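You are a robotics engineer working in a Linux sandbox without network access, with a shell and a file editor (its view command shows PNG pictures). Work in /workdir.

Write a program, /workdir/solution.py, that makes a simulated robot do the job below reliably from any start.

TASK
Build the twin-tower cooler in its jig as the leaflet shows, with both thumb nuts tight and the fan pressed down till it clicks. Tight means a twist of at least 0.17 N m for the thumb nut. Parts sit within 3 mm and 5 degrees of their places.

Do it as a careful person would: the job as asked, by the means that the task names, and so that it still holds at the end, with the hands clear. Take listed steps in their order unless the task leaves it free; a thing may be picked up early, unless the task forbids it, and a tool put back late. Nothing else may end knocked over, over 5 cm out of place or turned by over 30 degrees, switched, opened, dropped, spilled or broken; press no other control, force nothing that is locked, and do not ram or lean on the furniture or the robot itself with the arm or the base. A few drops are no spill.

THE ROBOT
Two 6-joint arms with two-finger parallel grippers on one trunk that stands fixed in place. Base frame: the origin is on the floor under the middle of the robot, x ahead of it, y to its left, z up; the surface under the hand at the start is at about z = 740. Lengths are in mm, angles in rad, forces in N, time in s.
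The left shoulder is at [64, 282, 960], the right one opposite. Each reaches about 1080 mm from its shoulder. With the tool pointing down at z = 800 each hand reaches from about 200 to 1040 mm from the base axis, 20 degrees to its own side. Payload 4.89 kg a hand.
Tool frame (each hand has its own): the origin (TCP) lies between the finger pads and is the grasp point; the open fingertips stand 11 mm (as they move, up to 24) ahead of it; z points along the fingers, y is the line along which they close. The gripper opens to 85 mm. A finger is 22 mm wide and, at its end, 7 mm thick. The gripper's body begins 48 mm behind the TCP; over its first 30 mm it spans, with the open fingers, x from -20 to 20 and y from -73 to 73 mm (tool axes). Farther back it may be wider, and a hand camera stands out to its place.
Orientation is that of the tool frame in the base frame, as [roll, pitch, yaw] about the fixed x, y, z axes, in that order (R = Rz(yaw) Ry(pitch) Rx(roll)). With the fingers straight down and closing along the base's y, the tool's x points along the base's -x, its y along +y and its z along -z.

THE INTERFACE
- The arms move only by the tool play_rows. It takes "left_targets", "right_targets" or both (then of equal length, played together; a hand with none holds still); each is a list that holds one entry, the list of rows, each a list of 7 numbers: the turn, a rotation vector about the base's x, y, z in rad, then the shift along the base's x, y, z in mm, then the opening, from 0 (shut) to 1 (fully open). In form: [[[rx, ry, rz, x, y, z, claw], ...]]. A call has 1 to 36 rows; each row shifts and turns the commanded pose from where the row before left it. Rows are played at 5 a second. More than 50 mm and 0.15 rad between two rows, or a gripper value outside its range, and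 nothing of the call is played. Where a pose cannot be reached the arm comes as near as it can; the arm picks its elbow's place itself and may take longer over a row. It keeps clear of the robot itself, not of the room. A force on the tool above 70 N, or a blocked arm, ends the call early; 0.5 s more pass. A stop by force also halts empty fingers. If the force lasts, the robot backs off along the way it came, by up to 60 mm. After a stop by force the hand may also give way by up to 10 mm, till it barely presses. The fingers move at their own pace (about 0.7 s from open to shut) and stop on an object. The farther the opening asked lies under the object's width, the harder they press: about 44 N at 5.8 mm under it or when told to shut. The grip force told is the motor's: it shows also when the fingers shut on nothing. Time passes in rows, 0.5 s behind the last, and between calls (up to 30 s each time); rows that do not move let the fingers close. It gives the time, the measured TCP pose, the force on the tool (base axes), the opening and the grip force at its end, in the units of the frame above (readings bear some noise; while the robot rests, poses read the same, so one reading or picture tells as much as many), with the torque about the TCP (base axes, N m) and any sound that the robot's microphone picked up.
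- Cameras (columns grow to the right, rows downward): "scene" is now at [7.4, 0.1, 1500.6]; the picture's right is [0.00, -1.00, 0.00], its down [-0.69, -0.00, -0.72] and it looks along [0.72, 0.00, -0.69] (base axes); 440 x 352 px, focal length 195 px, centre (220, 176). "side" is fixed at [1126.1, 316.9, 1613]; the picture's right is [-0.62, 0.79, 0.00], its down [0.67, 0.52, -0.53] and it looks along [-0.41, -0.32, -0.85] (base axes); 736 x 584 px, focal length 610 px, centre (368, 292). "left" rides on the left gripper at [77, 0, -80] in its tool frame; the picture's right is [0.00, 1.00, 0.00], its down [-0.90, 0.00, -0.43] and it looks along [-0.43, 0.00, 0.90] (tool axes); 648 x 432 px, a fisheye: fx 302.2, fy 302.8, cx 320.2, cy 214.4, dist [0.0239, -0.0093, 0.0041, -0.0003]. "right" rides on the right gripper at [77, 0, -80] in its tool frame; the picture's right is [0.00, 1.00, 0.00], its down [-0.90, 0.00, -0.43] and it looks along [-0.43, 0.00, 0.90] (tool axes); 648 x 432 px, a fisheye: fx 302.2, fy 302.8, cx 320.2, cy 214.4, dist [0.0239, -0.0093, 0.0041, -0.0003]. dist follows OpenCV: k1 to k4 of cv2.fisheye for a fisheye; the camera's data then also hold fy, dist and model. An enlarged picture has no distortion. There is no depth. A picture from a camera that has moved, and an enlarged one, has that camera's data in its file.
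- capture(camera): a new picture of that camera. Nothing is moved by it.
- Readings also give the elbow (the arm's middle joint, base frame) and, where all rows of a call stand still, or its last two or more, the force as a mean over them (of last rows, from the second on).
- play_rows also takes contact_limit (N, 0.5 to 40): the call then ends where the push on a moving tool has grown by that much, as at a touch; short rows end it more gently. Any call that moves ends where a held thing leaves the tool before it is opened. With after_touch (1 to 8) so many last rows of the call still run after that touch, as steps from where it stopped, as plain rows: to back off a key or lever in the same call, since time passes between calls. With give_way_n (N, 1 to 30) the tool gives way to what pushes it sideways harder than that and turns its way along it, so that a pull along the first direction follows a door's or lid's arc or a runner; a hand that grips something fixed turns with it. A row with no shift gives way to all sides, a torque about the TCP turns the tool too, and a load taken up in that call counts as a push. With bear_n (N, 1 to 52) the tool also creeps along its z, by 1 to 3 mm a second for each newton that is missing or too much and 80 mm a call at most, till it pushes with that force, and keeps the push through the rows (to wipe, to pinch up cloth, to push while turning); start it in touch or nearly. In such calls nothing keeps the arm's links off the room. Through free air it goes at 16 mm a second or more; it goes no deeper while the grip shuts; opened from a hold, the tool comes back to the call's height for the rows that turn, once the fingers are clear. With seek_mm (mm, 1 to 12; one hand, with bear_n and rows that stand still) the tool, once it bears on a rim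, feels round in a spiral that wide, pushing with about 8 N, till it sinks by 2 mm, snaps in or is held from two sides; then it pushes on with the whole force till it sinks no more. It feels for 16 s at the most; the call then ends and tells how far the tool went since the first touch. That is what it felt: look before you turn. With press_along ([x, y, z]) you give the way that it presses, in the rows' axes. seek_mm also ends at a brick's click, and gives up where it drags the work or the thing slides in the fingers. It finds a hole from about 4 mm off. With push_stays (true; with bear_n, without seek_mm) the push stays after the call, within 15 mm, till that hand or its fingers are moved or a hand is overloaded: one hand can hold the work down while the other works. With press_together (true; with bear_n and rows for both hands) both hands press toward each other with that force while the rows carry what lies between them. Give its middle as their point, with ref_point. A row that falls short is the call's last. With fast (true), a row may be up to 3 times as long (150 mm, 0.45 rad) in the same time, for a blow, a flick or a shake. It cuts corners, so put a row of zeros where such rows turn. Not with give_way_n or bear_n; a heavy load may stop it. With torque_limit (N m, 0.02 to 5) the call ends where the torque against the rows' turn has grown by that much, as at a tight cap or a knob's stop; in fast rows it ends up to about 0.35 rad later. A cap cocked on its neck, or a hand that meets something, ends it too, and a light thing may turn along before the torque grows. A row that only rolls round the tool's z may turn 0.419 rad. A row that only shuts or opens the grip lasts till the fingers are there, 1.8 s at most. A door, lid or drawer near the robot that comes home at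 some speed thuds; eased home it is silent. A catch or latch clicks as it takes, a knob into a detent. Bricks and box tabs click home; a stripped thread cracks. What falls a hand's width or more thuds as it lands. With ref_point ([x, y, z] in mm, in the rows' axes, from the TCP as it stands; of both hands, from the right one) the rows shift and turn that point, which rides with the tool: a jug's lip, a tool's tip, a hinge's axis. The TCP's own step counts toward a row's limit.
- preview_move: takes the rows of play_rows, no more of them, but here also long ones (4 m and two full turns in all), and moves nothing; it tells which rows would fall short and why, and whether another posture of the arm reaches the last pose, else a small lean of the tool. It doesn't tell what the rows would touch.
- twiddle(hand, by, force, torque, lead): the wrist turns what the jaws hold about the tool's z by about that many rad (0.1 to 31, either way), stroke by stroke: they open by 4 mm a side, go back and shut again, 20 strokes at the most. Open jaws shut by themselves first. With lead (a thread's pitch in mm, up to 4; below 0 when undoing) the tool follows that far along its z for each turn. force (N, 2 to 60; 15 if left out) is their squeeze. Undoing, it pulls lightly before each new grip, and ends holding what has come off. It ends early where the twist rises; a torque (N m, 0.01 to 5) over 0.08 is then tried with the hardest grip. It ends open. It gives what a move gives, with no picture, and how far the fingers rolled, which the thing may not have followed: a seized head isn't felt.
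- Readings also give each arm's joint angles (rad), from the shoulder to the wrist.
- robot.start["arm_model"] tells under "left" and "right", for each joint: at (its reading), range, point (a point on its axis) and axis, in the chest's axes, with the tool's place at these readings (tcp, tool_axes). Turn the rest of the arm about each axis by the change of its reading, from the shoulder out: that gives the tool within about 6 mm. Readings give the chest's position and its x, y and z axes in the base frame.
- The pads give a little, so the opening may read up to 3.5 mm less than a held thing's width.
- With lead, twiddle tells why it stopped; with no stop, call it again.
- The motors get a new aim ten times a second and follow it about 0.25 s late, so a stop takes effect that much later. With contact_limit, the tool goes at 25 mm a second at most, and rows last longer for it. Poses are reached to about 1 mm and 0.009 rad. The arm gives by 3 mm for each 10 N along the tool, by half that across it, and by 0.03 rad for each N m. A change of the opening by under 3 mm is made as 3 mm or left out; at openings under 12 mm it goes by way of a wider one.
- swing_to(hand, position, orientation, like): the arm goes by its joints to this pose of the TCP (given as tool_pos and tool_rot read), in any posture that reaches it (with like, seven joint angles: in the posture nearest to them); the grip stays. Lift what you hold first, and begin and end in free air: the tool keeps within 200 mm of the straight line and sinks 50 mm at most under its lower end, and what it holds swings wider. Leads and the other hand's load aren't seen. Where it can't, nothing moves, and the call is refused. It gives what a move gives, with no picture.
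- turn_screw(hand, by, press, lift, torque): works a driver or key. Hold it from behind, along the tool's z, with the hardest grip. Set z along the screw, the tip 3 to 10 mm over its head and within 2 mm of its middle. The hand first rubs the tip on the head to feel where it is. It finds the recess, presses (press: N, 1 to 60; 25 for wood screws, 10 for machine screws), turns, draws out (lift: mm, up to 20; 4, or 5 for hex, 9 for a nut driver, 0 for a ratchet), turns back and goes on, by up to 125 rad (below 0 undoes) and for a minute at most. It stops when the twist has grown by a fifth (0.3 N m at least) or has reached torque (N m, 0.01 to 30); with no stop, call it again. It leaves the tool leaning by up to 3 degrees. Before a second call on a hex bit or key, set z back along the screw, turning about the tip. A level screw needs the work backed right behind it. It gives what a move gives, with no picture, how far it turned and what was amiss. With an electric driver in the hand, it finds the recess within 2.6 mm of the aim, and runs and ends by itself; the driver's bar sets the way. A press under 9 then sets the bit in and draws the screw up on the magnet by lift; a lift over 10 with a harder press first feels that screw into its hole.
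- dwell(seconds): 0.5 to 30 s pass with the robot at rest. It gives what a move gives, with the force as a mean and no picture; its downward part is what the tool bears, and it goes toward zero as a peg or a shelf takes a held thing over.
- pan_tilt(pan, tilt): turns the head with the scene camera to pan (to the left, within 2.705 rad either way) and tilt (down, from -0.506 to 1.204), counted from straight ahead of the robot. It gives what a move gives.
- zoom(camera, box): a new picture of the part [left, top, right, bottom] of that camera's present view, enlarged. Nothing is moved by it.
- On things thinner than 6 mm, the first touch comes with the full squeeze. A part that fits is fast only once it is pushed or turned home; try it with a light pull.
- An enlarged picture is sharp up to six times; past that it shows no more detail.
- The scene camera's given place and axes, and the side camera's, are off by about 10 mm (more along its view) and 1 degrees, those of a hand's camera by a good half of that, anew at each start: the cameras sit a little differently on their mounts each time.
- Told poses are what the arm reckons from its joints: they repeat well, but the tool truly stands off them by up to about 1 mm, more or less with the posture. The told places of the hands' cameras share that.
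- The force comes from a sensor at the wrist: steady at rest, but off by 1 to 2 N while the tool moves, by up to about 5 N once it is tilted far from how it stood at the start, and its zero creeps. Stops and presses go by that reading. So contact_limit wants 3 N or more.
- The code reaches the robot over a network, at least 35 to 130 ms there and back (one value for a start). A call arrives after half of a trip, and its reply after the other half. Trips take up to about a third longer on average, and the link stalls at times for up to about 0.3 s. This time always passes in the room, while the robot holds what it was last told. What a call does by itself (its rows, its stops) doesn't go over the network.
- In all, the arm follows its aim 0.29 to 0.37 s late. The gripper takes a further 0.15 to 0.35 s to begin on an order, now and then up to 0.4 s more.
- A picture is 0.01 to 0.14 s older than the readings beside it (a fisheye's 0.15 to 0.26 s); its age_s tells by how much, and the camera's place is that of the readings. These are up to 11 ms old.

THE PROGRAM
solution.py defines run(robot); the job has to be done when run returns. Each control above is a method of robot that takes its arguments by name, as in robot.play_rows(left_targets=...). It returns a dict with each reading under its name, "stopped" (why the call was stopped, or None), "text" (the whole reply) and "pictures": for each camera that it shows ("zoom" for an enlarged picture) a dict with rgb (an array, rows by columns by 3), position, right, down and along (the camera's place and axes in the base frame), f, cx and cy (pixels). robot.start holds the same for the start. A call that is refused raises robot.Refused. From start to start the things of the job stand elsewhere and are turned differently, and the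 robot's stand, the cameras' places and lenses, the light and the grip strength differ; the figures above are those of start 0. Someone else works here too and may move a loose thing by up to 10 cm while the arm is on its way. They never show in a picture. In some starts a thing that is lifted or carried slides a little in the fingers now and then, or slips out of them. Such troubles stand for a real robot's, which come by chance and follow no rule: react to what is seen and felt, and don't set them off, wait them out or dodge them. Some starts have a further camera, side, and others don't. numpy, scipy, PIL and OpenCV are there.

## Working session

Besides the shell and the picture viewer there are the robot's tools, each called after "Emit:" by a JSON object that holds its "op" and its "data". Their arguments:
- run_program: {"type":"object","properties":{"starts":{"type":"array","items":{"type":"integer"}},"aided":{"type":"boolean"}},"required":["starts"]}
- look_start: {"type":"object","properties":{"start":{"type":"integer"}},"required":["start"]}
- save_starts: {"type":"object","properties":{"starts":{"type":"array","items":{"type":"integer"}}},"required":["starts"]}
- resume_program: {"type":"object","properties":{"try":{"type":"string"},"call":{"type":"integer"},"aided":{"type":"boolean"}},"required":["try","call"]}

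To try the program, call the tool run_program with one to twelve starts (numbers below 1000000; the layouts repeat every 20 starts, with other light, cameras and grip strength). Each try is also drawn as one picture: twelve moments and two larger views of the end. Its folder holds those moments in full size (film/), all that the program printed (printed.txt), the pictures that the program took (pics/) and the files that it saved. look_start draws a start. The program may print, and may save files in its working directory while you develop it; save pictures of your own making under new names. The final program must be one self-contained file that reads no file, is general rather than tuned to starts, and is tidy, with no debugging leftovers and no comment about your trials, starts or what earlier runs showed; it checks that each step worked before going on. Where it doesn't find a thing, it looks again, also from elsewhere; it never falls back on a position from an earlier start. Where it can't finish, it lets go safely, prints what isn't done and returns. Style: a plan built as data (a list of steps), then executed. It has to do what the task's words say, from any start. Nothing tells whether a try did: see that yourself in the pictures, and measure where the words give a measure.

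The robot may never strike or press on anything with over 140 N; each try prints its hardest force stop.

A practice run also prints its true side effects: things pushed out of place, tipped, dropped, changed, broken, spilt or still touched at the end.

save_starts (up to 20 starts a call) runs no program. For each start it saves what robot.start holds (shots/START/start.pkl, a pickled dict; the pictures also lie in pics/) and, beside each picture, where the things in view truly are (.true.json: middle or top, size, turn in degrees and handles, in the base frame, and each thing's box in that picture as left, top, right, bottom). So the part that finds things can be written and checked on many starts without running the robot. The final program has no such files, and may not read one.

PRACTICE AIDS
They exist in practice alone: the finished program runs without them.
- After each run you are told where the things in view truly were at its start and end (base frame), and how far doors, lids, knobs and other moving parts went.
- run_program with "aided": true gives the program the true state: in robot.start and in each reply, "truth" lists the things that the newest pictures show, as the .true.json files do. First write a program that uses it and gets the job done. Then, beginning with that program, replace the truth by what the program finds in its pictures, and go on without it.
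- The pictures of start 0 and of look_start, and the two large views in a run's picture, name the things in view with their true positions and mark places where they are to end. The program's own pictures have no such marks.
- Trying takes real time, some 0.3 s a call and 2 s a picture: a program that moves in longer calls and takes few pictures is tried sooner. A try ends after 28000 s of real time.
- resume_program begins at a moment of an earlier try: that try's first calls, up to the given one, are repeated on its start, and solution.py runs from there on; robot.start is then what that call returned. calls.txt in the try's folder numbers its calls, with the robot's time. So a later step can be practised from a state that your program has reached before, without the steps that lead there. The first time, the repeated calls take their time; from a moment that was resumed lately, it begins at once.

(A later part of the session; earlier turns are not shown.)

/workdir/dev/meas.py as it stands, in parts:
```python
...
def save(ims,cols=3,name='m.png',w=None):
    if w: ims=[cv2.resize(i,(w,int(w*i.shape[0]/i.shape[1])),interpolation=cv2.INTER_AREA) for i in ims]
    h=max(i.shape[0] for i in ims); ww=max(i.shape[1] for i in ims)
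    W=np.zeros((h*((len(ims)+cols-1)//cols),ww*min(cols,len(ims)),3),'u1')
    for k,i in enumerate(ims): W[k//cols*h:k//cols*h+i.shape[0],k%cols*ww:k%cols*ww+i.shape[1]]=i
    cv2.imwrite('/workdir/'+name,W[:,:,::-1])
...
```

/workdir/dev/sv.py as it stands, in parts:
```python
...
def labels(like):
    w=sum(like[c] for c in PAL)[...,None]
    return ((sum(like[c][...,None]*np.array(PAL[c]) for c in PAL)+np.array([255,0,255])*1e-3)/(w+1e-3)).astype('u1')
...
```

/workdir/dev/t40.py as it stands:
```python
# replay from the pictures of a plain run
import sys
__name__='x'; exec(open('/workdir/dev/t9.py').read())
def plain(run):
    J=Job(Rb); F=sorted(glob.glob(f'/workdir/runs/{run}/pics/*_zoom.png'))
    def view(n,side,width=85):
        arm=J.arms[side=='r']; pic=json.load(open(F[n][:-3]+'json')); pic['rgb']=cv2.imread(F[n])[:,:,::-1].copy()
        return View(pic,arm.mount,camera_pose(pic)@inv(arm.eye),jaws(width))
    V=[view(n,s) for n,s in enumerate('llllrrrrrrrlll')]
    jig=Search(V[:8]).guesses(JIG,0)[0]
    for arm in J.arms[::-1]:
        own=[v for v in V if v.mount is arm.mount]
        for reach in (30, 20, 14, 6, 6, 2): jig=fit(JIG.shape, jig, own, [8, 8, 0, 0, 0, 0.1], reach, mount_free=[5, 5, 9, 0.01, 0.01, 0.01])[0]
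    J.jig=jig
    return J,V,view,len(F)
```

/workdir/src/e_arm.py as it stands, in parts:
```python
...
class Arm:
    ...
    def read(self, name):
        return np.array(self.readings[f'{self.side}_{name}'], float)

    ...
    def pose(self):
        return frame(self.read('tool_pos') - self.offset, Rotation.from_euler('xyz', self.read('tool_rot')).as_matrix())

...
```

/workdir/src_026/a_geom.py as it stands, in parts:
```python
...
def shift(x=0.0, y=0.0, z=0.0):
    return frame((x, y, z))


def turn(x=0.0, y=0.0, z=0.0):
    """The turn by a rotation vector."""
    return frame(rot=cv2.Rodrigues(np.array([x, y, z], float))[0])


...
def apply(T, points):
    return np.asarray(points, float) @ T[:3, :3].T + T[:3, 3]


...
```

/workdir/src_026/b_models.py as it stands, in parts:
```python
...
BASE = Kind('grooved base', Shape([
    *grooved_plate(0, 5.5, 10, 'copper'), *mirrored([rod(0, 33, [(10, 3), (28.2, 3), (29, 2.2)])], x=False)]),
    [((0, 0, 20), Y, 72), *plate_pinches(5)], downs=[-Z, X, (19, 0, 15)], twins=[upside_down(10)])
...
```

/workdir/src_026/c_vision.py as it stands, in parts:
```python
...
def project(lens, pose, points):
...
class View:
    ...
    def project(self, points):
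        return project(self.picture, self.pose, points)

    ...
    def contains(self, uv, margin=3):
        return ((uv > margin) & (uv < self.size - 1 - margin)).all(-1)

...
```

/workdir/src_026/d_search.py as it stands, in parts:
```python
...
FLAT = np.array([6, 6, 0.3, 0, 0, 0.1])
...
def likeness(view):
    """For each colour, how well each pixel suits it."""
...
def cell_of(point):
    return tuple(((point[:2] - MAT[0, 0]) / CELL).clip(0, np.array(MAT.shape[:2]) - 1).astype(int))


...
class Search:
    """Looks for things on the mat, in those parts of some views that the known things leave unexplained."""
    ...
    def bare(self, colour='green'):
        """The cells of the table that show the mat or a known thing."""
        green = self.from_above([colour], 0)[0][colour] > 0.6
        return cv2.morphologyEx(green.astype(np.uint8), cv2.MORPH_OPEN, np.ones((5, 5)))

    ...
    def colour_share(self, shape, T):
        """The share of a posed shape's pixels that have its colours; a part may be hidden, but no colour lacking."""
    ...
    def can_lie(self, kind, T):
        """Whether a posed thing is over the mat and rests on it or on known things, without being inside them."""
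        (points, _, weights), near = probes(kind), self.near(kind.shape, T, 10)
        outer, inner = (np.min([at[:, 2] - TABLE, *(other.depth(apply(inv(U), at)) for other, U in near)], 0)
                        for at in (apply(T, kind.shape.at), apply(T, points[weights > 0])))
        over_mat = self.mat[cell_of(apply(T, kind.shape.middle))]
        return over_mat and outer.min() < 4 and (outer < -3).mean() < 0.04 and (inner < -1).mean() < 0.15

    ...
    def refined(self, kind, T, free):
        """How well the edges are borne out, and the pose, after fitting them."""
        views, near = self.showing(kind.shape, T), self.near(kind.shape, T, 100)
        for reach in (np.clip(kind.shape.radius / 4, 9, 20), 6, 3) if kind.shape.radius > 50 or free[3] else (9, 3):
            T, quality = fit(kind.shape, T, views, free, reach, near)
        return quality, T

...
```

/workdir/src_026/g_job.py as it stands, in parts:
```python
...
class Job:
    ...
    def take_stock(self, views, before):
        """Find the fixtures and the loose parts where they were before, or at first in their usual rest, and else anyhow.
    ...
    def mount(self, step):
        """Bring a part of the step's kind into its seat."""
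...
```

Emit:
{"op": "run_program", "data": {"starts": [420,429,430,431,432,433,434,435,436,437]}}

```text
start 420: the program ran to its end; ended at 1467 s after 525 calls; force stops 0; side effects: none; picture: runs/026_start420/film.png
truly, at the start (base frame, mm): grooved base middle [645.0, -44.0, 754.0], turned -91.0 degrees; clamp block middle [654.0, 48.0, 750.0], turned 82.0 degrees; u-shaped heat pipe middle [858.0, 272.0, 801.0], turned -90.0 degrees; u-shaped heat pipe middle [924.0, 272.0, 801.0], turned -90.0 degrees; fin pack middle [652.0, -182.0, 755.0], turned -87.0 degrees; fin pack middle [965.0, -12.0, 755.0], turned -100.0 degrees; fin pack middle [866.0, -122.0, 755.0], turned 8.0 degrees; fin pack middle [987.0, -231.0, 755.0], turned -96.0 degrees; tower cover middle [857.0, -346.0, 747.0], turned 26.0 degrees; tower cover middle [776.0, -223.0, 747.0], turned 98.0 degrees; thumb nut middle [642.0, -363.0, 751.0], turned 132.0 degrees; thumb nut middle [640.0, -260.0, 751.0], turned 11.0 degrees; tower fan middle [754.0, 160.0, 775.0], turned -24.0 degrees; fan rest middle [716.0, 168.0, 753.0], turned -59.0 degrees; pipe holder middle [902.0, 272.0, 760.0], turned -90.0 degrees
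truly, at the end (base frame, mm): grooved base middle [830.0, 50.0, 764.0], turned -90.0 degrees; clamp block middle [829.0, 49.0, 770.0], turned 90.0 degrees; u-shaped heat pipe middle [841.0, 50.0, 809.0], turned -90.0 degrees; u-shaped heat pipe middle [819.0, 50.0, 809.0], turned -90.0 degrees; fin pack middle [830.0, 96.0, 839.0], turned -90.0 degrees; fin pack middle [830.0, 4.0, 809.0], turned -90.0 degrees; fin pack middle [830.0, 96.0, 809.0], turned -90.0 degrees; fin pack middle [830.0, 3.0, 839.0], turned 90.0 degrees; tower cover middle [830.0, 4.0, 861.0], turned 90.0 degrees; tower cover middle [830.0, 96.0, 861.0], turned 89.0 degrees; thumb nut middle [863.0, 50.0, 781.0], turned -152.0 degrees; thumb nut middle [797.0, 50.0, 781.0], turned 89.0 degrees; tower fan middle [829.0, 49.0, 823.0], turned 90.0 degrees
Setback: the grooved base slipped out of the fingers
Setback: the fin pack is not where it was
Setback: a part slipped out of the right hand
The cooler is built.

start 429: the program ran to its end; ended at 1077 s after 392 calls; force stops 0; side effects: none; picture: runs/026_start429/film.png
truly, at the start (base frame, mm): grooved base middle [571.0, 126.0, 754.0], turned 91.0 degrees; clamp block middle [634.0, -58.0, 750.0], turned -180.0 degrees; u-shaped heat pipe middle [740.0, 275.0, 801.0], turned -116.0 degrees; u-shaped heat pipe middle [799.0, 246.0, 801.0], turned -116.0 degrees; fin pack middle [619.0, -179.0, 755.0], turned -148.0 degrees; fin pack middle [568.0, -272.0, 755.0], turned -168.0 degrees; fin pack middle [833.0, -115.0, 755.0], turned -51.0 degrees; fin pack middle [714.0, -211.0, 755.0], turned 104.0 degrees; tower cover middle [800.0, -303.0, 747.0], turned -146.0 degrees; tower cover middle [656.0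, -316.0, 747.0], turned -162.0 degrees; thumb nut middle [758.0, -142.0, 751.0], turned -119.0 degrees; thumb nut middle [560.0, -59.0, 751.0], turned 83.0 degrees; tower fan middle [784.0, 99.0, 765.0], turned 90.0 degrees; fan rest middle [610.0, 215.0, 753.0], turned -90.0 degrees; pipe holder middle [780.0, 256.0, 760.0], turned -116.0 degrees
truly, at the end (base frame, mm): grooved base middle [730.0, 0.0, 764.0], turned 91.0 degrees; clamp block middle [730.0, 0.0, 770.0], turned -90.0 degrees; u-shaped heat pipe middle [719.0, 0.0, 809.0], turned -90.0 degrees; u-shaped heat pipe middle [741.0, 0.0, 809.0], turned -90.0 degrees; fin pack middle [730.0, 45.0, 839.0], turned -90.0 degrees; fin pack middle [730.0, -47.0, 839.0], turned -90.0 degrees; fin pack middle [730.0, 46.0, 809.0], turned -90.0 degrees; fin pack middle [730.0, -47.0, 809.0], turned 90.0 degrees; tower cover middle [730.0, 45.0, 861.0], turned -90.0 degrees; tower cover middle [730.0, -46.0, 861.0], turned -90.0 degrees; thumb nut middle [763.0, 0.0, 781.0], turned -39.0 degrees; thumb nut middle [697.0, -1.0, 781.0], turned 160.0 degrees; tower fan middle [730.0, 0.0, 823.0], turned -90.0 degrees
Setback: the fingers missed the thumb nut
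The cooler is built.

start 430: the program ran to its end; ended at 957 s after 349 calls; force stops 0; side effects: none; picture: runs/026_start430/film.png
truly, at the start (base frame, mm): grooved base middle [497.0, 218.0, 754.0], turned -73.0 degrees; clamp block middle [582.0, 179.0, 750.0], turned 0.0 degrees; u-shaped heat pipe middle [675.0, 332.0, 801.0], turned -77.0 degrees; u-shaped heat pipe middle [740.0, 347.0, 801.0], turned -77.0 degrees; fin pack middle [541.0, 78.0, 755.0], turned 115.0 degrees; fin pack middle [556.0, -127.0, 755.0], turned 11.0 degrees; fin pack middle [769.0, -31.0, 755.0], turned -3.0 degrees; fin pack middle [608.0, -223.0, 755.0], turned -137.0 degrees; tower cover middle [614.0, -34.0, 747.0], turned -175.0 degrees; tower cover middle [507.0, -251.0, 747.0], turned -128.0 degrees; thumb nut middle [799.0, 81.0, 751.0], turned 138.0 degrees; thumb nut middle [711.0, -106.0, 751.0], turned 69.0 degrees; tower fan middle [519.0, 330.0, 767.0], turned -176.0 degrees; fan rest middle [584.0, 324.0, 753.0], turned -92.0 degrees; pipe holder middle [719.0, 342.0, 760.0], turned -77.0 degrees
truly, at the end (base frame, mm): grooved base middle [680.0, 100.0, 764.0], turned -89.0 degrees; clamp block middle [680.0, 99.0, 770.0], turned 90.0 degrees; u-shaped heat pipe middle [691.0, 100.0, 809.0], turned -90.0 degrees; u-shaped heat pipe middle [669.0, 100.0, 809.0], turned -90.0 degrees; fin pack middle [681.0, 146.0, 809.0], turned 90.0 degrees; fin pack middle [681.0, 146.0, 839.0], turned 90.0 degrees; fin pack middle [680.0, 54.0, 809.0], turned -90.0 degrees; fin pack middle [681.0, 54.0, 839.0], turned -90.0 degrees; tower cover middle [680.0, 145.0, 861.0], turned -90.0 degrees; tower cover middle [680.0, 53.0, 861.0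], turned -90.0 degrees; thumb nut middle [647.0, 99.0, 781.0], turned -141.0 degrees; thumb nut middle [713.0, 100.0, 781.0], turned 143.0 degrees; tower fan middle [680.0, 99.0, 823.0], turned 90.0 degrees; fan rest middle [584.0, 324.0, 753.0], turned -92.0 degrees
The cooler is built.

start 431: the program ran to its end; ended at 1363 s after 486 calls; force stops 0; side effects: none; picture: runs/026_start431/film.png
truly, at the start (base frame, mm): grooved base middle [570.0, 170.0, 754.0], turned -164.0 degrees; clamp block middle [536.0, 70.0, 750.0], turned -93.0 degrees; u-shaped heat pipe middle [710.0, 281.0, 801.0], turned -81.0 degrees; u-shaped heat pipe middle [775.0, 290.0, 801.0], turned -81.0 degrees; fin pack middle [552.0, -55.0, 755.0], turned -138.0 degrees; fin pack middle [666.0, -355.0, 755.0], turned 7.0 degrees; fin pack middle [685.0, -104.0, 755.0], turned -16.0 degrees; fin pack middle [755.0, -301.0, 755.0], turned -155.0 degrees; tower cover middle [591.0, -239.0, 747.0], turned 67.0 degrees; tower cover middle [464.0, -109.0, 747.0], turned 153.0 degrees; thumb nut middle [763.0, -105.0, 751.0], turned 22.0 degrees; thumb nut middle [640.0, 191.0, 751.0], turned -145.0 degrees; tower fan middle [503.0, 300.0, 775.0], turned 38.0 degrees; pipe holder middle [754.0, 287.0, 760.0], turned -81.0 degrees; fan rest middle [479.0, 272.0, 753.0], turned -86.0 degrees
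truly, at the end (base frame, mm): grooved base middle [680.0, 50.0, 764.0], turned -89.0 degrees; clamp block middle [680.0, 49.0, 770.0], turned -89.0 degrees; u-shaped heat pipe middle [691.0, 50.0, 809.0], turned -90.0 degrees; u-shaped heat pipe middle [669.0, 49.0, 809.0], turned -90.0 degrees; fin pack middle [680.0, 95.0, 809.0], turned -90.0 degrees; fin pack middle [680.0, 3.0, 839.0], turned 90.0 degrees; fin pack middle [680.0, 3.0, 809.0], turned -90.0 degrees; fin pack middle [680.0, 95.0, 839.0], turned -90.0 degrees; tower cover middle [679.0, 3.0, 861.0], turned -89.0 degrees; tower cover middle [680.0, 95.0, 861.0], turned 90.0 degrees; thumb nut middle [713.0, 50.0, 781.0], turned 110.0 degrees; thumb nut middle [647.0, 49.0, 781.0], turned -63.0 degrees; tower fan middle [680.0, 49.0, 823.0], turned 90.0 degrees; fan rest middle [479.0, 272.0, 753.0], turned -86.0 degrees
Setback: a part slipped out of the right hand
Setback: the fan does not sit right in the fingers
The cooler is built.

start 432: the program ran to its end; ended at 925 s after 347 calls; force stops 0; side effects: none; picture: runs/026_start432/film.png
truly, at the start (base frame, mm): grooved base middle [415.0, 151.0, 754.0], turned 180.0 degrees; clamp block middle [474.0, 13.0, 750.0], turned -167.0 degrees; u-shaped heat pipe middle [644.0, 229.0, 801.0], turned -117.0 degrees; u-shaped heat pipe middle [702.0, 198.0, 801.0], turned -117.0 degrees; fin pack middle [735.0, -274.0, 755.0], turned -164.0 degrees; fin pack middle [452.0, -113.0, 755.0], turned 65.0 degrees; fin pack middle [601.0, -266.0, 755.0], turned 39.0 degrees; fin pack middle [759.0, 69.0, 755.0], turned -23.0 degrees; tower cover middle [574.0, -147.0, 747.0], turned 140.0 degrees; tower cover middle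 [742.0, -114.0, 747.0], turned 91.0 degrees; thumb nut middle [552.0, -49.0, 751.0], turned -144.0 degrees; thumb nut middle [433.0, -179.0, 751.0], turned -8.0 degrees; tower fan middle [525.0, 144.0, 775.0], turned -58.0 degrees; pipe holder middle [683.0, 208.0, 760.0], turned -117.0 degrees; fan rest middle [500.0, 181.0, 753.0], turned -97.0 degrees; cooler leaflet middle [925.0, 41.0, 873.0], turned -91.0 degrees
truly, at the end (base frame, mm): grooved base middle [630.0, 0.0, 764.0], turned 91.0 degrees; clamp block middle [631.0, 0.0, 770.0], turned -90.0 degrees; u-shaped heat pipe middle [619.0, -1.0, 809.0], turned -90.0 degrees; u-shaped heat pipe middle [641.0, -1.0, 809.0], turned -90.0 degrees; fin pack middle [631.0, -47.0, 839.0], turned -90.0 degrees; fin pack middle [631.0, -47.0, 809.0], turned 90.0 degrees; fin pack middle [630.0, 45.0, 839.0], turned 90.0 degrees; fin pack middle [630.0, 46.0, 809.0], turned -90.0 degrees; tower cover middle [630.0, -46.0, 861.0], turned 90.0 degrees; tower cover middle [630.0, 45.0, 861.0], turned 90.0 degrees; thumb nut middle [597.0, -1.0, 781.0], turned -61.0 degrees; thumb nut middle [663.0, 0.0, 781.0], turned 67.0 degrees; tower fan middle [631.0, 0.0, 823.0], turned 90.0 degrees
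The cooler is built.

start 433: the program ran to its end; ended at 1395 s after 483 calls; force stops 0; side effects: none; picture: runs/026_start433/film.png
truly, at the start (base frame, mm): grooved base middle [518.0, -205.0, 754.0], turned -157.0 degrees; clamp block middle [518.0, 16.0, 750.0], turned -31.0 degrees; u-shaped heat pipe middle [688.0, 166.0, 801.0], turned -64.0 degrees; u-shaped heat pipe middle [747.0, 195.0, 801.0], turned -64.0 degrees; fin pack middle [624.0, -195.0, 755.0], turned 175.0 degrees; fin pack middle [686.0, -362.0, 755.0], turned -130.0 degrees; fin pack middle [535.0, -332.0, 755.0], turned 121.0 degrees; fin pack middle [768.0, -198.0, 755.0], turned -46.0 degrees; tower cover middle [575.0, -86.0, 747.0], turned 63.0 degrees; tower cover middle [791.0, -315.0, 747.0], turned -179.0 degrees; thumb nut middle [514.0, -450.0, 751.0], turned -158.0 degrees; thumb nut middle [632.0, -293.0, 751.0], turned 20.0 degrees; tower fan middle [762.0, -46.0, 767.0], turned -2.0 degrees; fan rest middle [560.0, 165.0, 753.0], turned -90.0 degrees; pipe holder middle [728.0, 185.0, 760.0], turned -64.0 degrees
truly, at the end (base frame, mm): grooved base middle [518.0, -205.0, 754.0], turned -157.0 degrees; clamp block middle [518.0, 16.0, 750.0], turned -31.0 degrees; u-shaped heat pipe middle [688.0, 166.0, 801.0], turned -64.0 degrees; u-shaped heat pipe middle [747.0, 195.0, 801.0], turned -64.0 degrees; fin pack middle [624.0, -195.0, 755.0], turned 175.0 degrees; fin pack middle [686.0, -362.0, 755.0], turned -130.0 degrees; fin pack middle [535.0, -332.0, 755.0], turned 121.0 degrees; fin pack middle [768.0, -198.0, 755.0], turned -46.0 degrees; tower cover middle [575.0, -86.0, 747.0], turned 63.0 degrees; tower cover middle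 [791.0, -315.0, 747.0], turned -179.0 degrees; thumb nut middle [514.0, -450.0, 751.0], turned -158.0 degrees; thumb nut middle [632.0, -293.0, 751.0], turned 20.0 degrees; tower fan middle [762.0, -46.0, 767.0], turned -2.0 degrees
Setback: no grooved base is to be seen
Setback: no grooved base is to be seen
Setback: no grooved base is to be seen
Setback: no grooved base is to be seen
Setback: no grooved base is to be seen
Setback: no grooved base is to be seen
Not done: mount grooved base, mount heat pipe, mount clamp block, mount thumb nut, run down thumb nut, tighten thumb nut, mount fin pack, mount tower cover, mount fan, press fan

start 434: the program ran to its end; ended at 1166 s after 434 calls; force stops 0; side effects: none; picture: runs/026_start434/film.png
truly, at the start (base frame, mm): grooved base middle [465.0, 189.0, 754.0], turned -14.0 degrees; clamp block middle [585.0, 166.0, 750.0], turned -104.0 degrees; u-shaped heat pipe middle [670.0, 245.0, 801.0], turned -84.0 degrees; u-shaped heat pipe middle [736.0, 252.0, 801.0], turned -84.0 degrees; fin pack middle [759.0, -77.0, 755.0], turned -154.0 degrees; fin pack middle [505.0, -159.0, 755.0], turned -174.0 degrees; fin pack middle [501.0, -1.0, 755.0], turned -43.0 degrees; fin pack middle [715.0, -218.0, 755.0], turned -56.0 degrees; tower cover middle [644.0, -108.0, 747.0], turned -5.0 degrees; tower cover middle [485.0, -323.0, 747.0], turned -106.0 degrees; thumb nut middle [569.0, -63.0, 751.0], turned -75.0 degrees; thumb nut middle [599.0, -230.0, 751.0], turned -35.0 degrees; tower fan middle [488.0, 90.0, 759.0], turned -63.0 degrees; fan rest middle [560.0, 265.0, 753.0], turned -90.0 degrees; pipe holder middle [715.0, 250.0, 760.0], turned -84.0 degrees
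truly, at the end (base frame, mm): grooved base middle [680.0, 50.0, 764.0], turned -89.0 degrees; clamp block middle [680.0, 50.0, 770.0], turned -89.0 degrees; u-shaped heat pipe middle [691.0, 50.0, 809.0], turned -90.0 degrees; u-shaped heat pipe middle [669.0, 50.0, 809.0], turned -90.0 degrees; fin pack middle [680.0, 96.0, 809.0], turned -90.0 degrees; fin pack middle [680.0, 96.0, 839.0], turned 90.0 degrees; fin pack middle [680.0, 4.0, 809.0], turned -90.0 degrees; fin pack middle [680.0, 4.0, 839.0], turned -90.0 degrees; tower cover middle [680.0, 96.0, 861.0], turned 90.0 degrees; tower cover middle [680.0, 4.0, 861.0], turned -90.0 degrees; thumb nut middle [647.0, 50.0, 781.0], turned -2.0 degrees; thumb nut middle [713.0, 50.0, 781.0], turned 35.0 degrees; tower fan middle [680.0, 50.0, 823.0], turned -90.0 degrees
Setback: a part slipped out of the left hand
Setback: a part slipped out of the left hand
The cooler is built.

start 435: the program ran to its end; ended at 1638 s after 581 calls; force stops 0; side effects: none; picture: runs/026_start435/film.png
truly, at the start (base frame, mm): grooved base middle [581.0, 256.0, 754.0], turned 76.0 degrees; clamp block middle [533.0, 104.0, 750.0], turned 107.0 degrees; u-shaped heat pipe middle [683.0, 350.0, 801.0], turned -85.0 degrees; u-shaped heat pipe middle [748.0, 355.0, 801.0], turned -85.0 degrees; fin pack middle [560.0, -134.0, 755.0], turned 138.0 degrees; fin pack middle [685.0, -222.0, 755.0], turned 6.0 degrees; fin pack middle [786.0, -56.0, 755.0], turned -28.0 degrees; fin pack middle [604.0, -318.0, 755.0], turned 149.0 degrees; tower cover middle [881.0, -206.0, 747.0], turned 141.0 degrees; tower cover middle [653.0, -77.0, 747.0], turned 123.0 degrees; thumb nut middle [639.0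, 187.0, 751.0], turned 2.0 degrees; thumb nut middle [796.0, -216.0, 751.0], turned 62.0 degrees; tower fan middle [518.0, 358.0, 759.0], turned 173.0 degrees; pipe holder middle [727.0, 354.0, 760.0], turned -85.0 degrees; fan rest middle [601.0, 385.0, 753.0], turned -66.0 degrees
truly, at the end (base frame, mm): grooved base middle [730.0, 100.0, 764.0], turned 90.0 degrees; clamp block middle [730.0, 100.0, 770.0], turned 91.0 degrees; u-shaped heat pipe middle [719.0, 100.0, 809.0], turned -90.0 degrees; u-shaped heat pipe middle [741.0, 100.0, 809.0], turned -90.0 degrees; fin pack middle [731.0, 53.0, 809.0], turned 90.0 degrees; fin pack middle [730.0, 145.0, 839.0], turned 90.0 degrees; fin pack middle [730.0, 145.0, 809.0], turned 90.0 degrees; fin pack middle [731.0, 53.0, 839.0], turned 90.0 degrees; tower cover middle [731.0, 53.0, 861.0], turned 90.0 degrees; tower cover middle [730.0, 145.0, 861.0], turned 90.0 degrees; thumb nut middle [697.0, 99.0, 781.0], turned 75.0 degrees; thumb nut middle [763.0, 100.0, 781.0], turned 73.0 degrees; tower fan middle [730.0, 100.0, 823.0], turned 90.0 degrees; fan rest middle [601.0, 385.0, 753.0], turned -66.0 degrees
Setback: a part slipped out of the right hand
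Setback: a part slipped out of the left hand
Setback: a part slipped out of the right hand
Setback: the fan is not where it was
The cooler is built.

start 436: the program ran to its end; ended at 1007 s after 389 calls; force stops 0; side effects: none; picture: runs/026_start436/film.png
truly, at the start (base frame, mm): grooved base middle [662.0, 47.0, 754.0], turned 62.0 degrees; clamp block middle [693.0, -158.0, 750.0], turned -144.0 degrees; u-shaped heat pipe middle [829.0, 244.0, 801.0], turned -87.0 degrees; u-shaped heat pipe middle [895.0, 247.0, 801.0], turned -87.0 degrees; fin pack middle [725.0, -323.0, 755.0], turned -148.0 degrees; fin pack middle [952.0, -62.0, 755.0], turned 2.0 degrees; fin pack middle [779.0, -171.0, 755.0], turned -9.0 degrees; fin pack middle [934.0, -332.0, 755.0], turned 89.0 degrees; tower cover middle [958.0, -155.0, 747.0], turned 33.0 degrees; tower cover middle [633.0, -271.0, 747.0], turned -139.0 degrees; thumb nut middle [744.0, -253.0, 751.0], turned 33.0 degrees; thumb nut middle [616.0, -107.0, 751.0], turned 156.0 degrees; tower fan middle [875.0, -6.0, 775.0], turned -16.0 degrees; fan rest middle [710.0, 215.0, 753.0], turned -90.0 degrees; pipe holder middle [874.0, 246.0, 760.0], turned -87.0 degrees
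truly, at the end (base frame, mm): grooved base middle [830.0, 0.0, 764.0], turned 91.0 degrees; clamp block middle [830.0, 0.0, 770.0], turned -90.0 degrees; u-shaped heat pipe middle [841.0, 0.0, 809.0], turned -90.0 degrees; u-shaped heat pipe middle [819.0, 0.0, 809.0], turned -90.0 degrees; fin pack middle [830.0, 46.0, 839.0], turned -90.0 degrees; fin pack middle [830.0, 46.0, 809.0], turned -90.0 degrees; fin pack middle [830.0, -46.0, 809.0], turned -90.0 degrees; fin pack middle [831.0, -47.0, 839.0], turned 90.0 degrees; tower cover middle [830.0, 45.0, 861.0], turned 90.0 degrees; tower cover middle [830.0, -46.0, 861.0], turned -90.0 degrees; thumb nut middle [863.0, 0.0, 781.0], turned -96.0 degrees; thumb nut middle [797.0, -1.0, 781.0], turned -128.0 degrees; tower fan middle [830.0, 0.0, 823.0], turned 90.0 degrees
The cooler is built.

start 437: the program ran to its end; ended at 1122 s after 418 calls; force stops 0; side effects: none; picture: runs/026_start437/film.png
truly, at the start (base frame, mm): grooved base middle [608.0, 182.0, 754.0], turned 93.0 degrees; clamp block middle [517.0, -69.0, 750.0], turned 114.0 degrees; u-shaped heat pipe middle [670.0, 295.0, 801.0], turned -96.0 degrees; u-shaped heat pipe middle [735.0, 288.0, 801.0], turned -96.0 degrees; fin pack middle [764.0, -81.0, 755.0], turned -135.0 degrees; fin pack middle [650.0, -133.0, 755.0], turned -76.0 degrees; fin pack middle [878.0, -233.0, 755.0], turned -73.0 degrees; fin pack middle [788.0, -309.0, 755.0], turned 33.0 degrees; tower cover middle [525.0, -209.0, 747.0], turned 1.0 degrees; tower cover middle [636.0, -367.0, 747.0], turned -30.0 degrees; thumb nut middle [789.0, 66.0, 751.0], turned -84.0 degrees; thumb nut middle [688.0, -216.0, 751.0], turned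 -18.0 degrees; tower fan middle [630.0, -45.0, 766.0], turned -90.0 degrees; fan rest middle [560.0, 265.0, 753.0], turned -90.0 degrees; pipe holder middle [714.0, 290.0, 760.0], turned -96.0 degrees
truly, at the end (base frame, mm): grooved base middle [680.0, 50.0, 764.0], turned 90.0 degrees; clamp block middle [680.0, 50.0, 770.0], turned 90.0 degrees; u-shaped heat pipe middle [670.0, 49.0, 809.0], turned -90.0 degrees; u-shaped heat pipe middle [692.0, 49.0, 809.0], turned -90.0 degrees; fin pack middle [681.0, 96.0, 809.0], turned -90.0 degrees; fin pack middle [681.0, 3.0, 809.0], turned -90.0 degrees; fin pack middle [681.0, 95.0, 839.0], turned -90.0 degrees; fin pack middle [681.0, 3.0, 839.0], turned 90.0 degrees; tower cover middle [681.0, 95.0, 861.0], turned 90.0 degrees; tower cover middle [681.0, 4.0, 861.0], turned -90.0 degrees; thumb nut middle [647.0, 49.0, 781.0], turned 2.0 degrees; thumb nut middle [713.0, 50.0, 781.0], turned 62.0 degrees; tower fan middle [680.0, 50.0, 823.0], turned -89.0 degrees
Setback: a part slipped out of the left hand
The cooler is built.
```

```bash
cd /workdir; cat > dev/t46.py <<'E'
exec(open('/workdir/dev/t40.py').read())
J,V,view,N=plain('026_start433'); print(N,J.jig[:3,3],[a.mount[:3,3] for a in J.arms])
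_best=Search.best; SS=[]
def best(self,kind,cands,count,least):
    SS[:]=[self]
    for s,T in _best(self,kind,cands,count,least):
        print(f'{kind.name[-5:]}{tuple(map(int,apply(T,kind.shape.middle)))}:{s:.2f}/{self.colour_share(kind.shape,T):.2f}',end=' '); yield s,T
Search.best=best
print(J.take_stock(V,[])); S=SS[0]
T=shift(518,-205,740)@turn(z=np.radians(-157)); print('mat',S.mat[cell_of(T[:3,3])])
for a in (0,np.pi/2):
    q,U=S.refined(BASE,T@turn(z=a),FLAT); print(q,U[:3,3],S.colour_share(BASE.shape,U),S.can_lie(BASE,U))
p=np.array([518,-205,750.]); ims=[]; labs=[]
for v in V:
    c=v.project(p)
    if not v.contains(c): continue
    h=int(np.linalg.norm(v.project(p+90*v.pose[:3,0])-c)); c=c.astype(int)
    for im,L in ((np.ascontiguousarray(v.picture['rgb']),ims),(labels(likeness(v)),labs)):
        L.append(cv2.resize(cv2.copyMakeBorder(im,h*2,h*2,h*2,h*2,0)[c[1]+h:c[1]+3*h,c[0]+h:c[0]+3*h],(250,250)))
m=np.dstack([S.mat*255,S.bare('mat')*255,S.mat*0]).astype('u1')[::-1,::-1]
save(ims+[cv2.resize(m,(250,250))]+labs+[V[7].picture['rgb']],len(ims)+1,w=300)
E
python dev/t46.py
```

```text
216 [680.   -51.19 740.  ] [array([0.95, 2.83, 0.92]), array([-0.81, -0.77,  7.91])]
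aflet(950, -9, 872):0.54/0.94 older(727, 184, 760):0.60/0.73  pipe(747, 193, 801):0.69/0.91  pipe(687, 165, 799):0.65/0.85 fan(761, -47, 766):0.50/0.63  rest(560, 163, 752):0.68/0.74 cover(589, -57, 747):0.17/0.38  pack(759, -192, 754):0.27/0.74 block(516, 14, 750):0.71/0.85  base(961, 423, 754):0.20/0.68 b nut(956, 544, 751):0.35/0.70 cover(619, -89, 768):0.14/0.52  pack(958, 483, 754):0.28/0.50  base(936, 492, 755):0.41/0.76 b nut(1003, 452, 754):0.46/0.95 b nut(952, 542, 762):0.43/0.56 ([array([936.21, 492.2 , 755.07]), array([1003.07,  452.61,  754.58]), array([952.54, 542.11, 762.94])], np.False_)
mat 0
0.7767066651869106 [ 516.55 -206.22  740.32] 0.94631654 0
0.20412335557613806 [ 519.85 -208.07  740.16] 0.30897835 0
```

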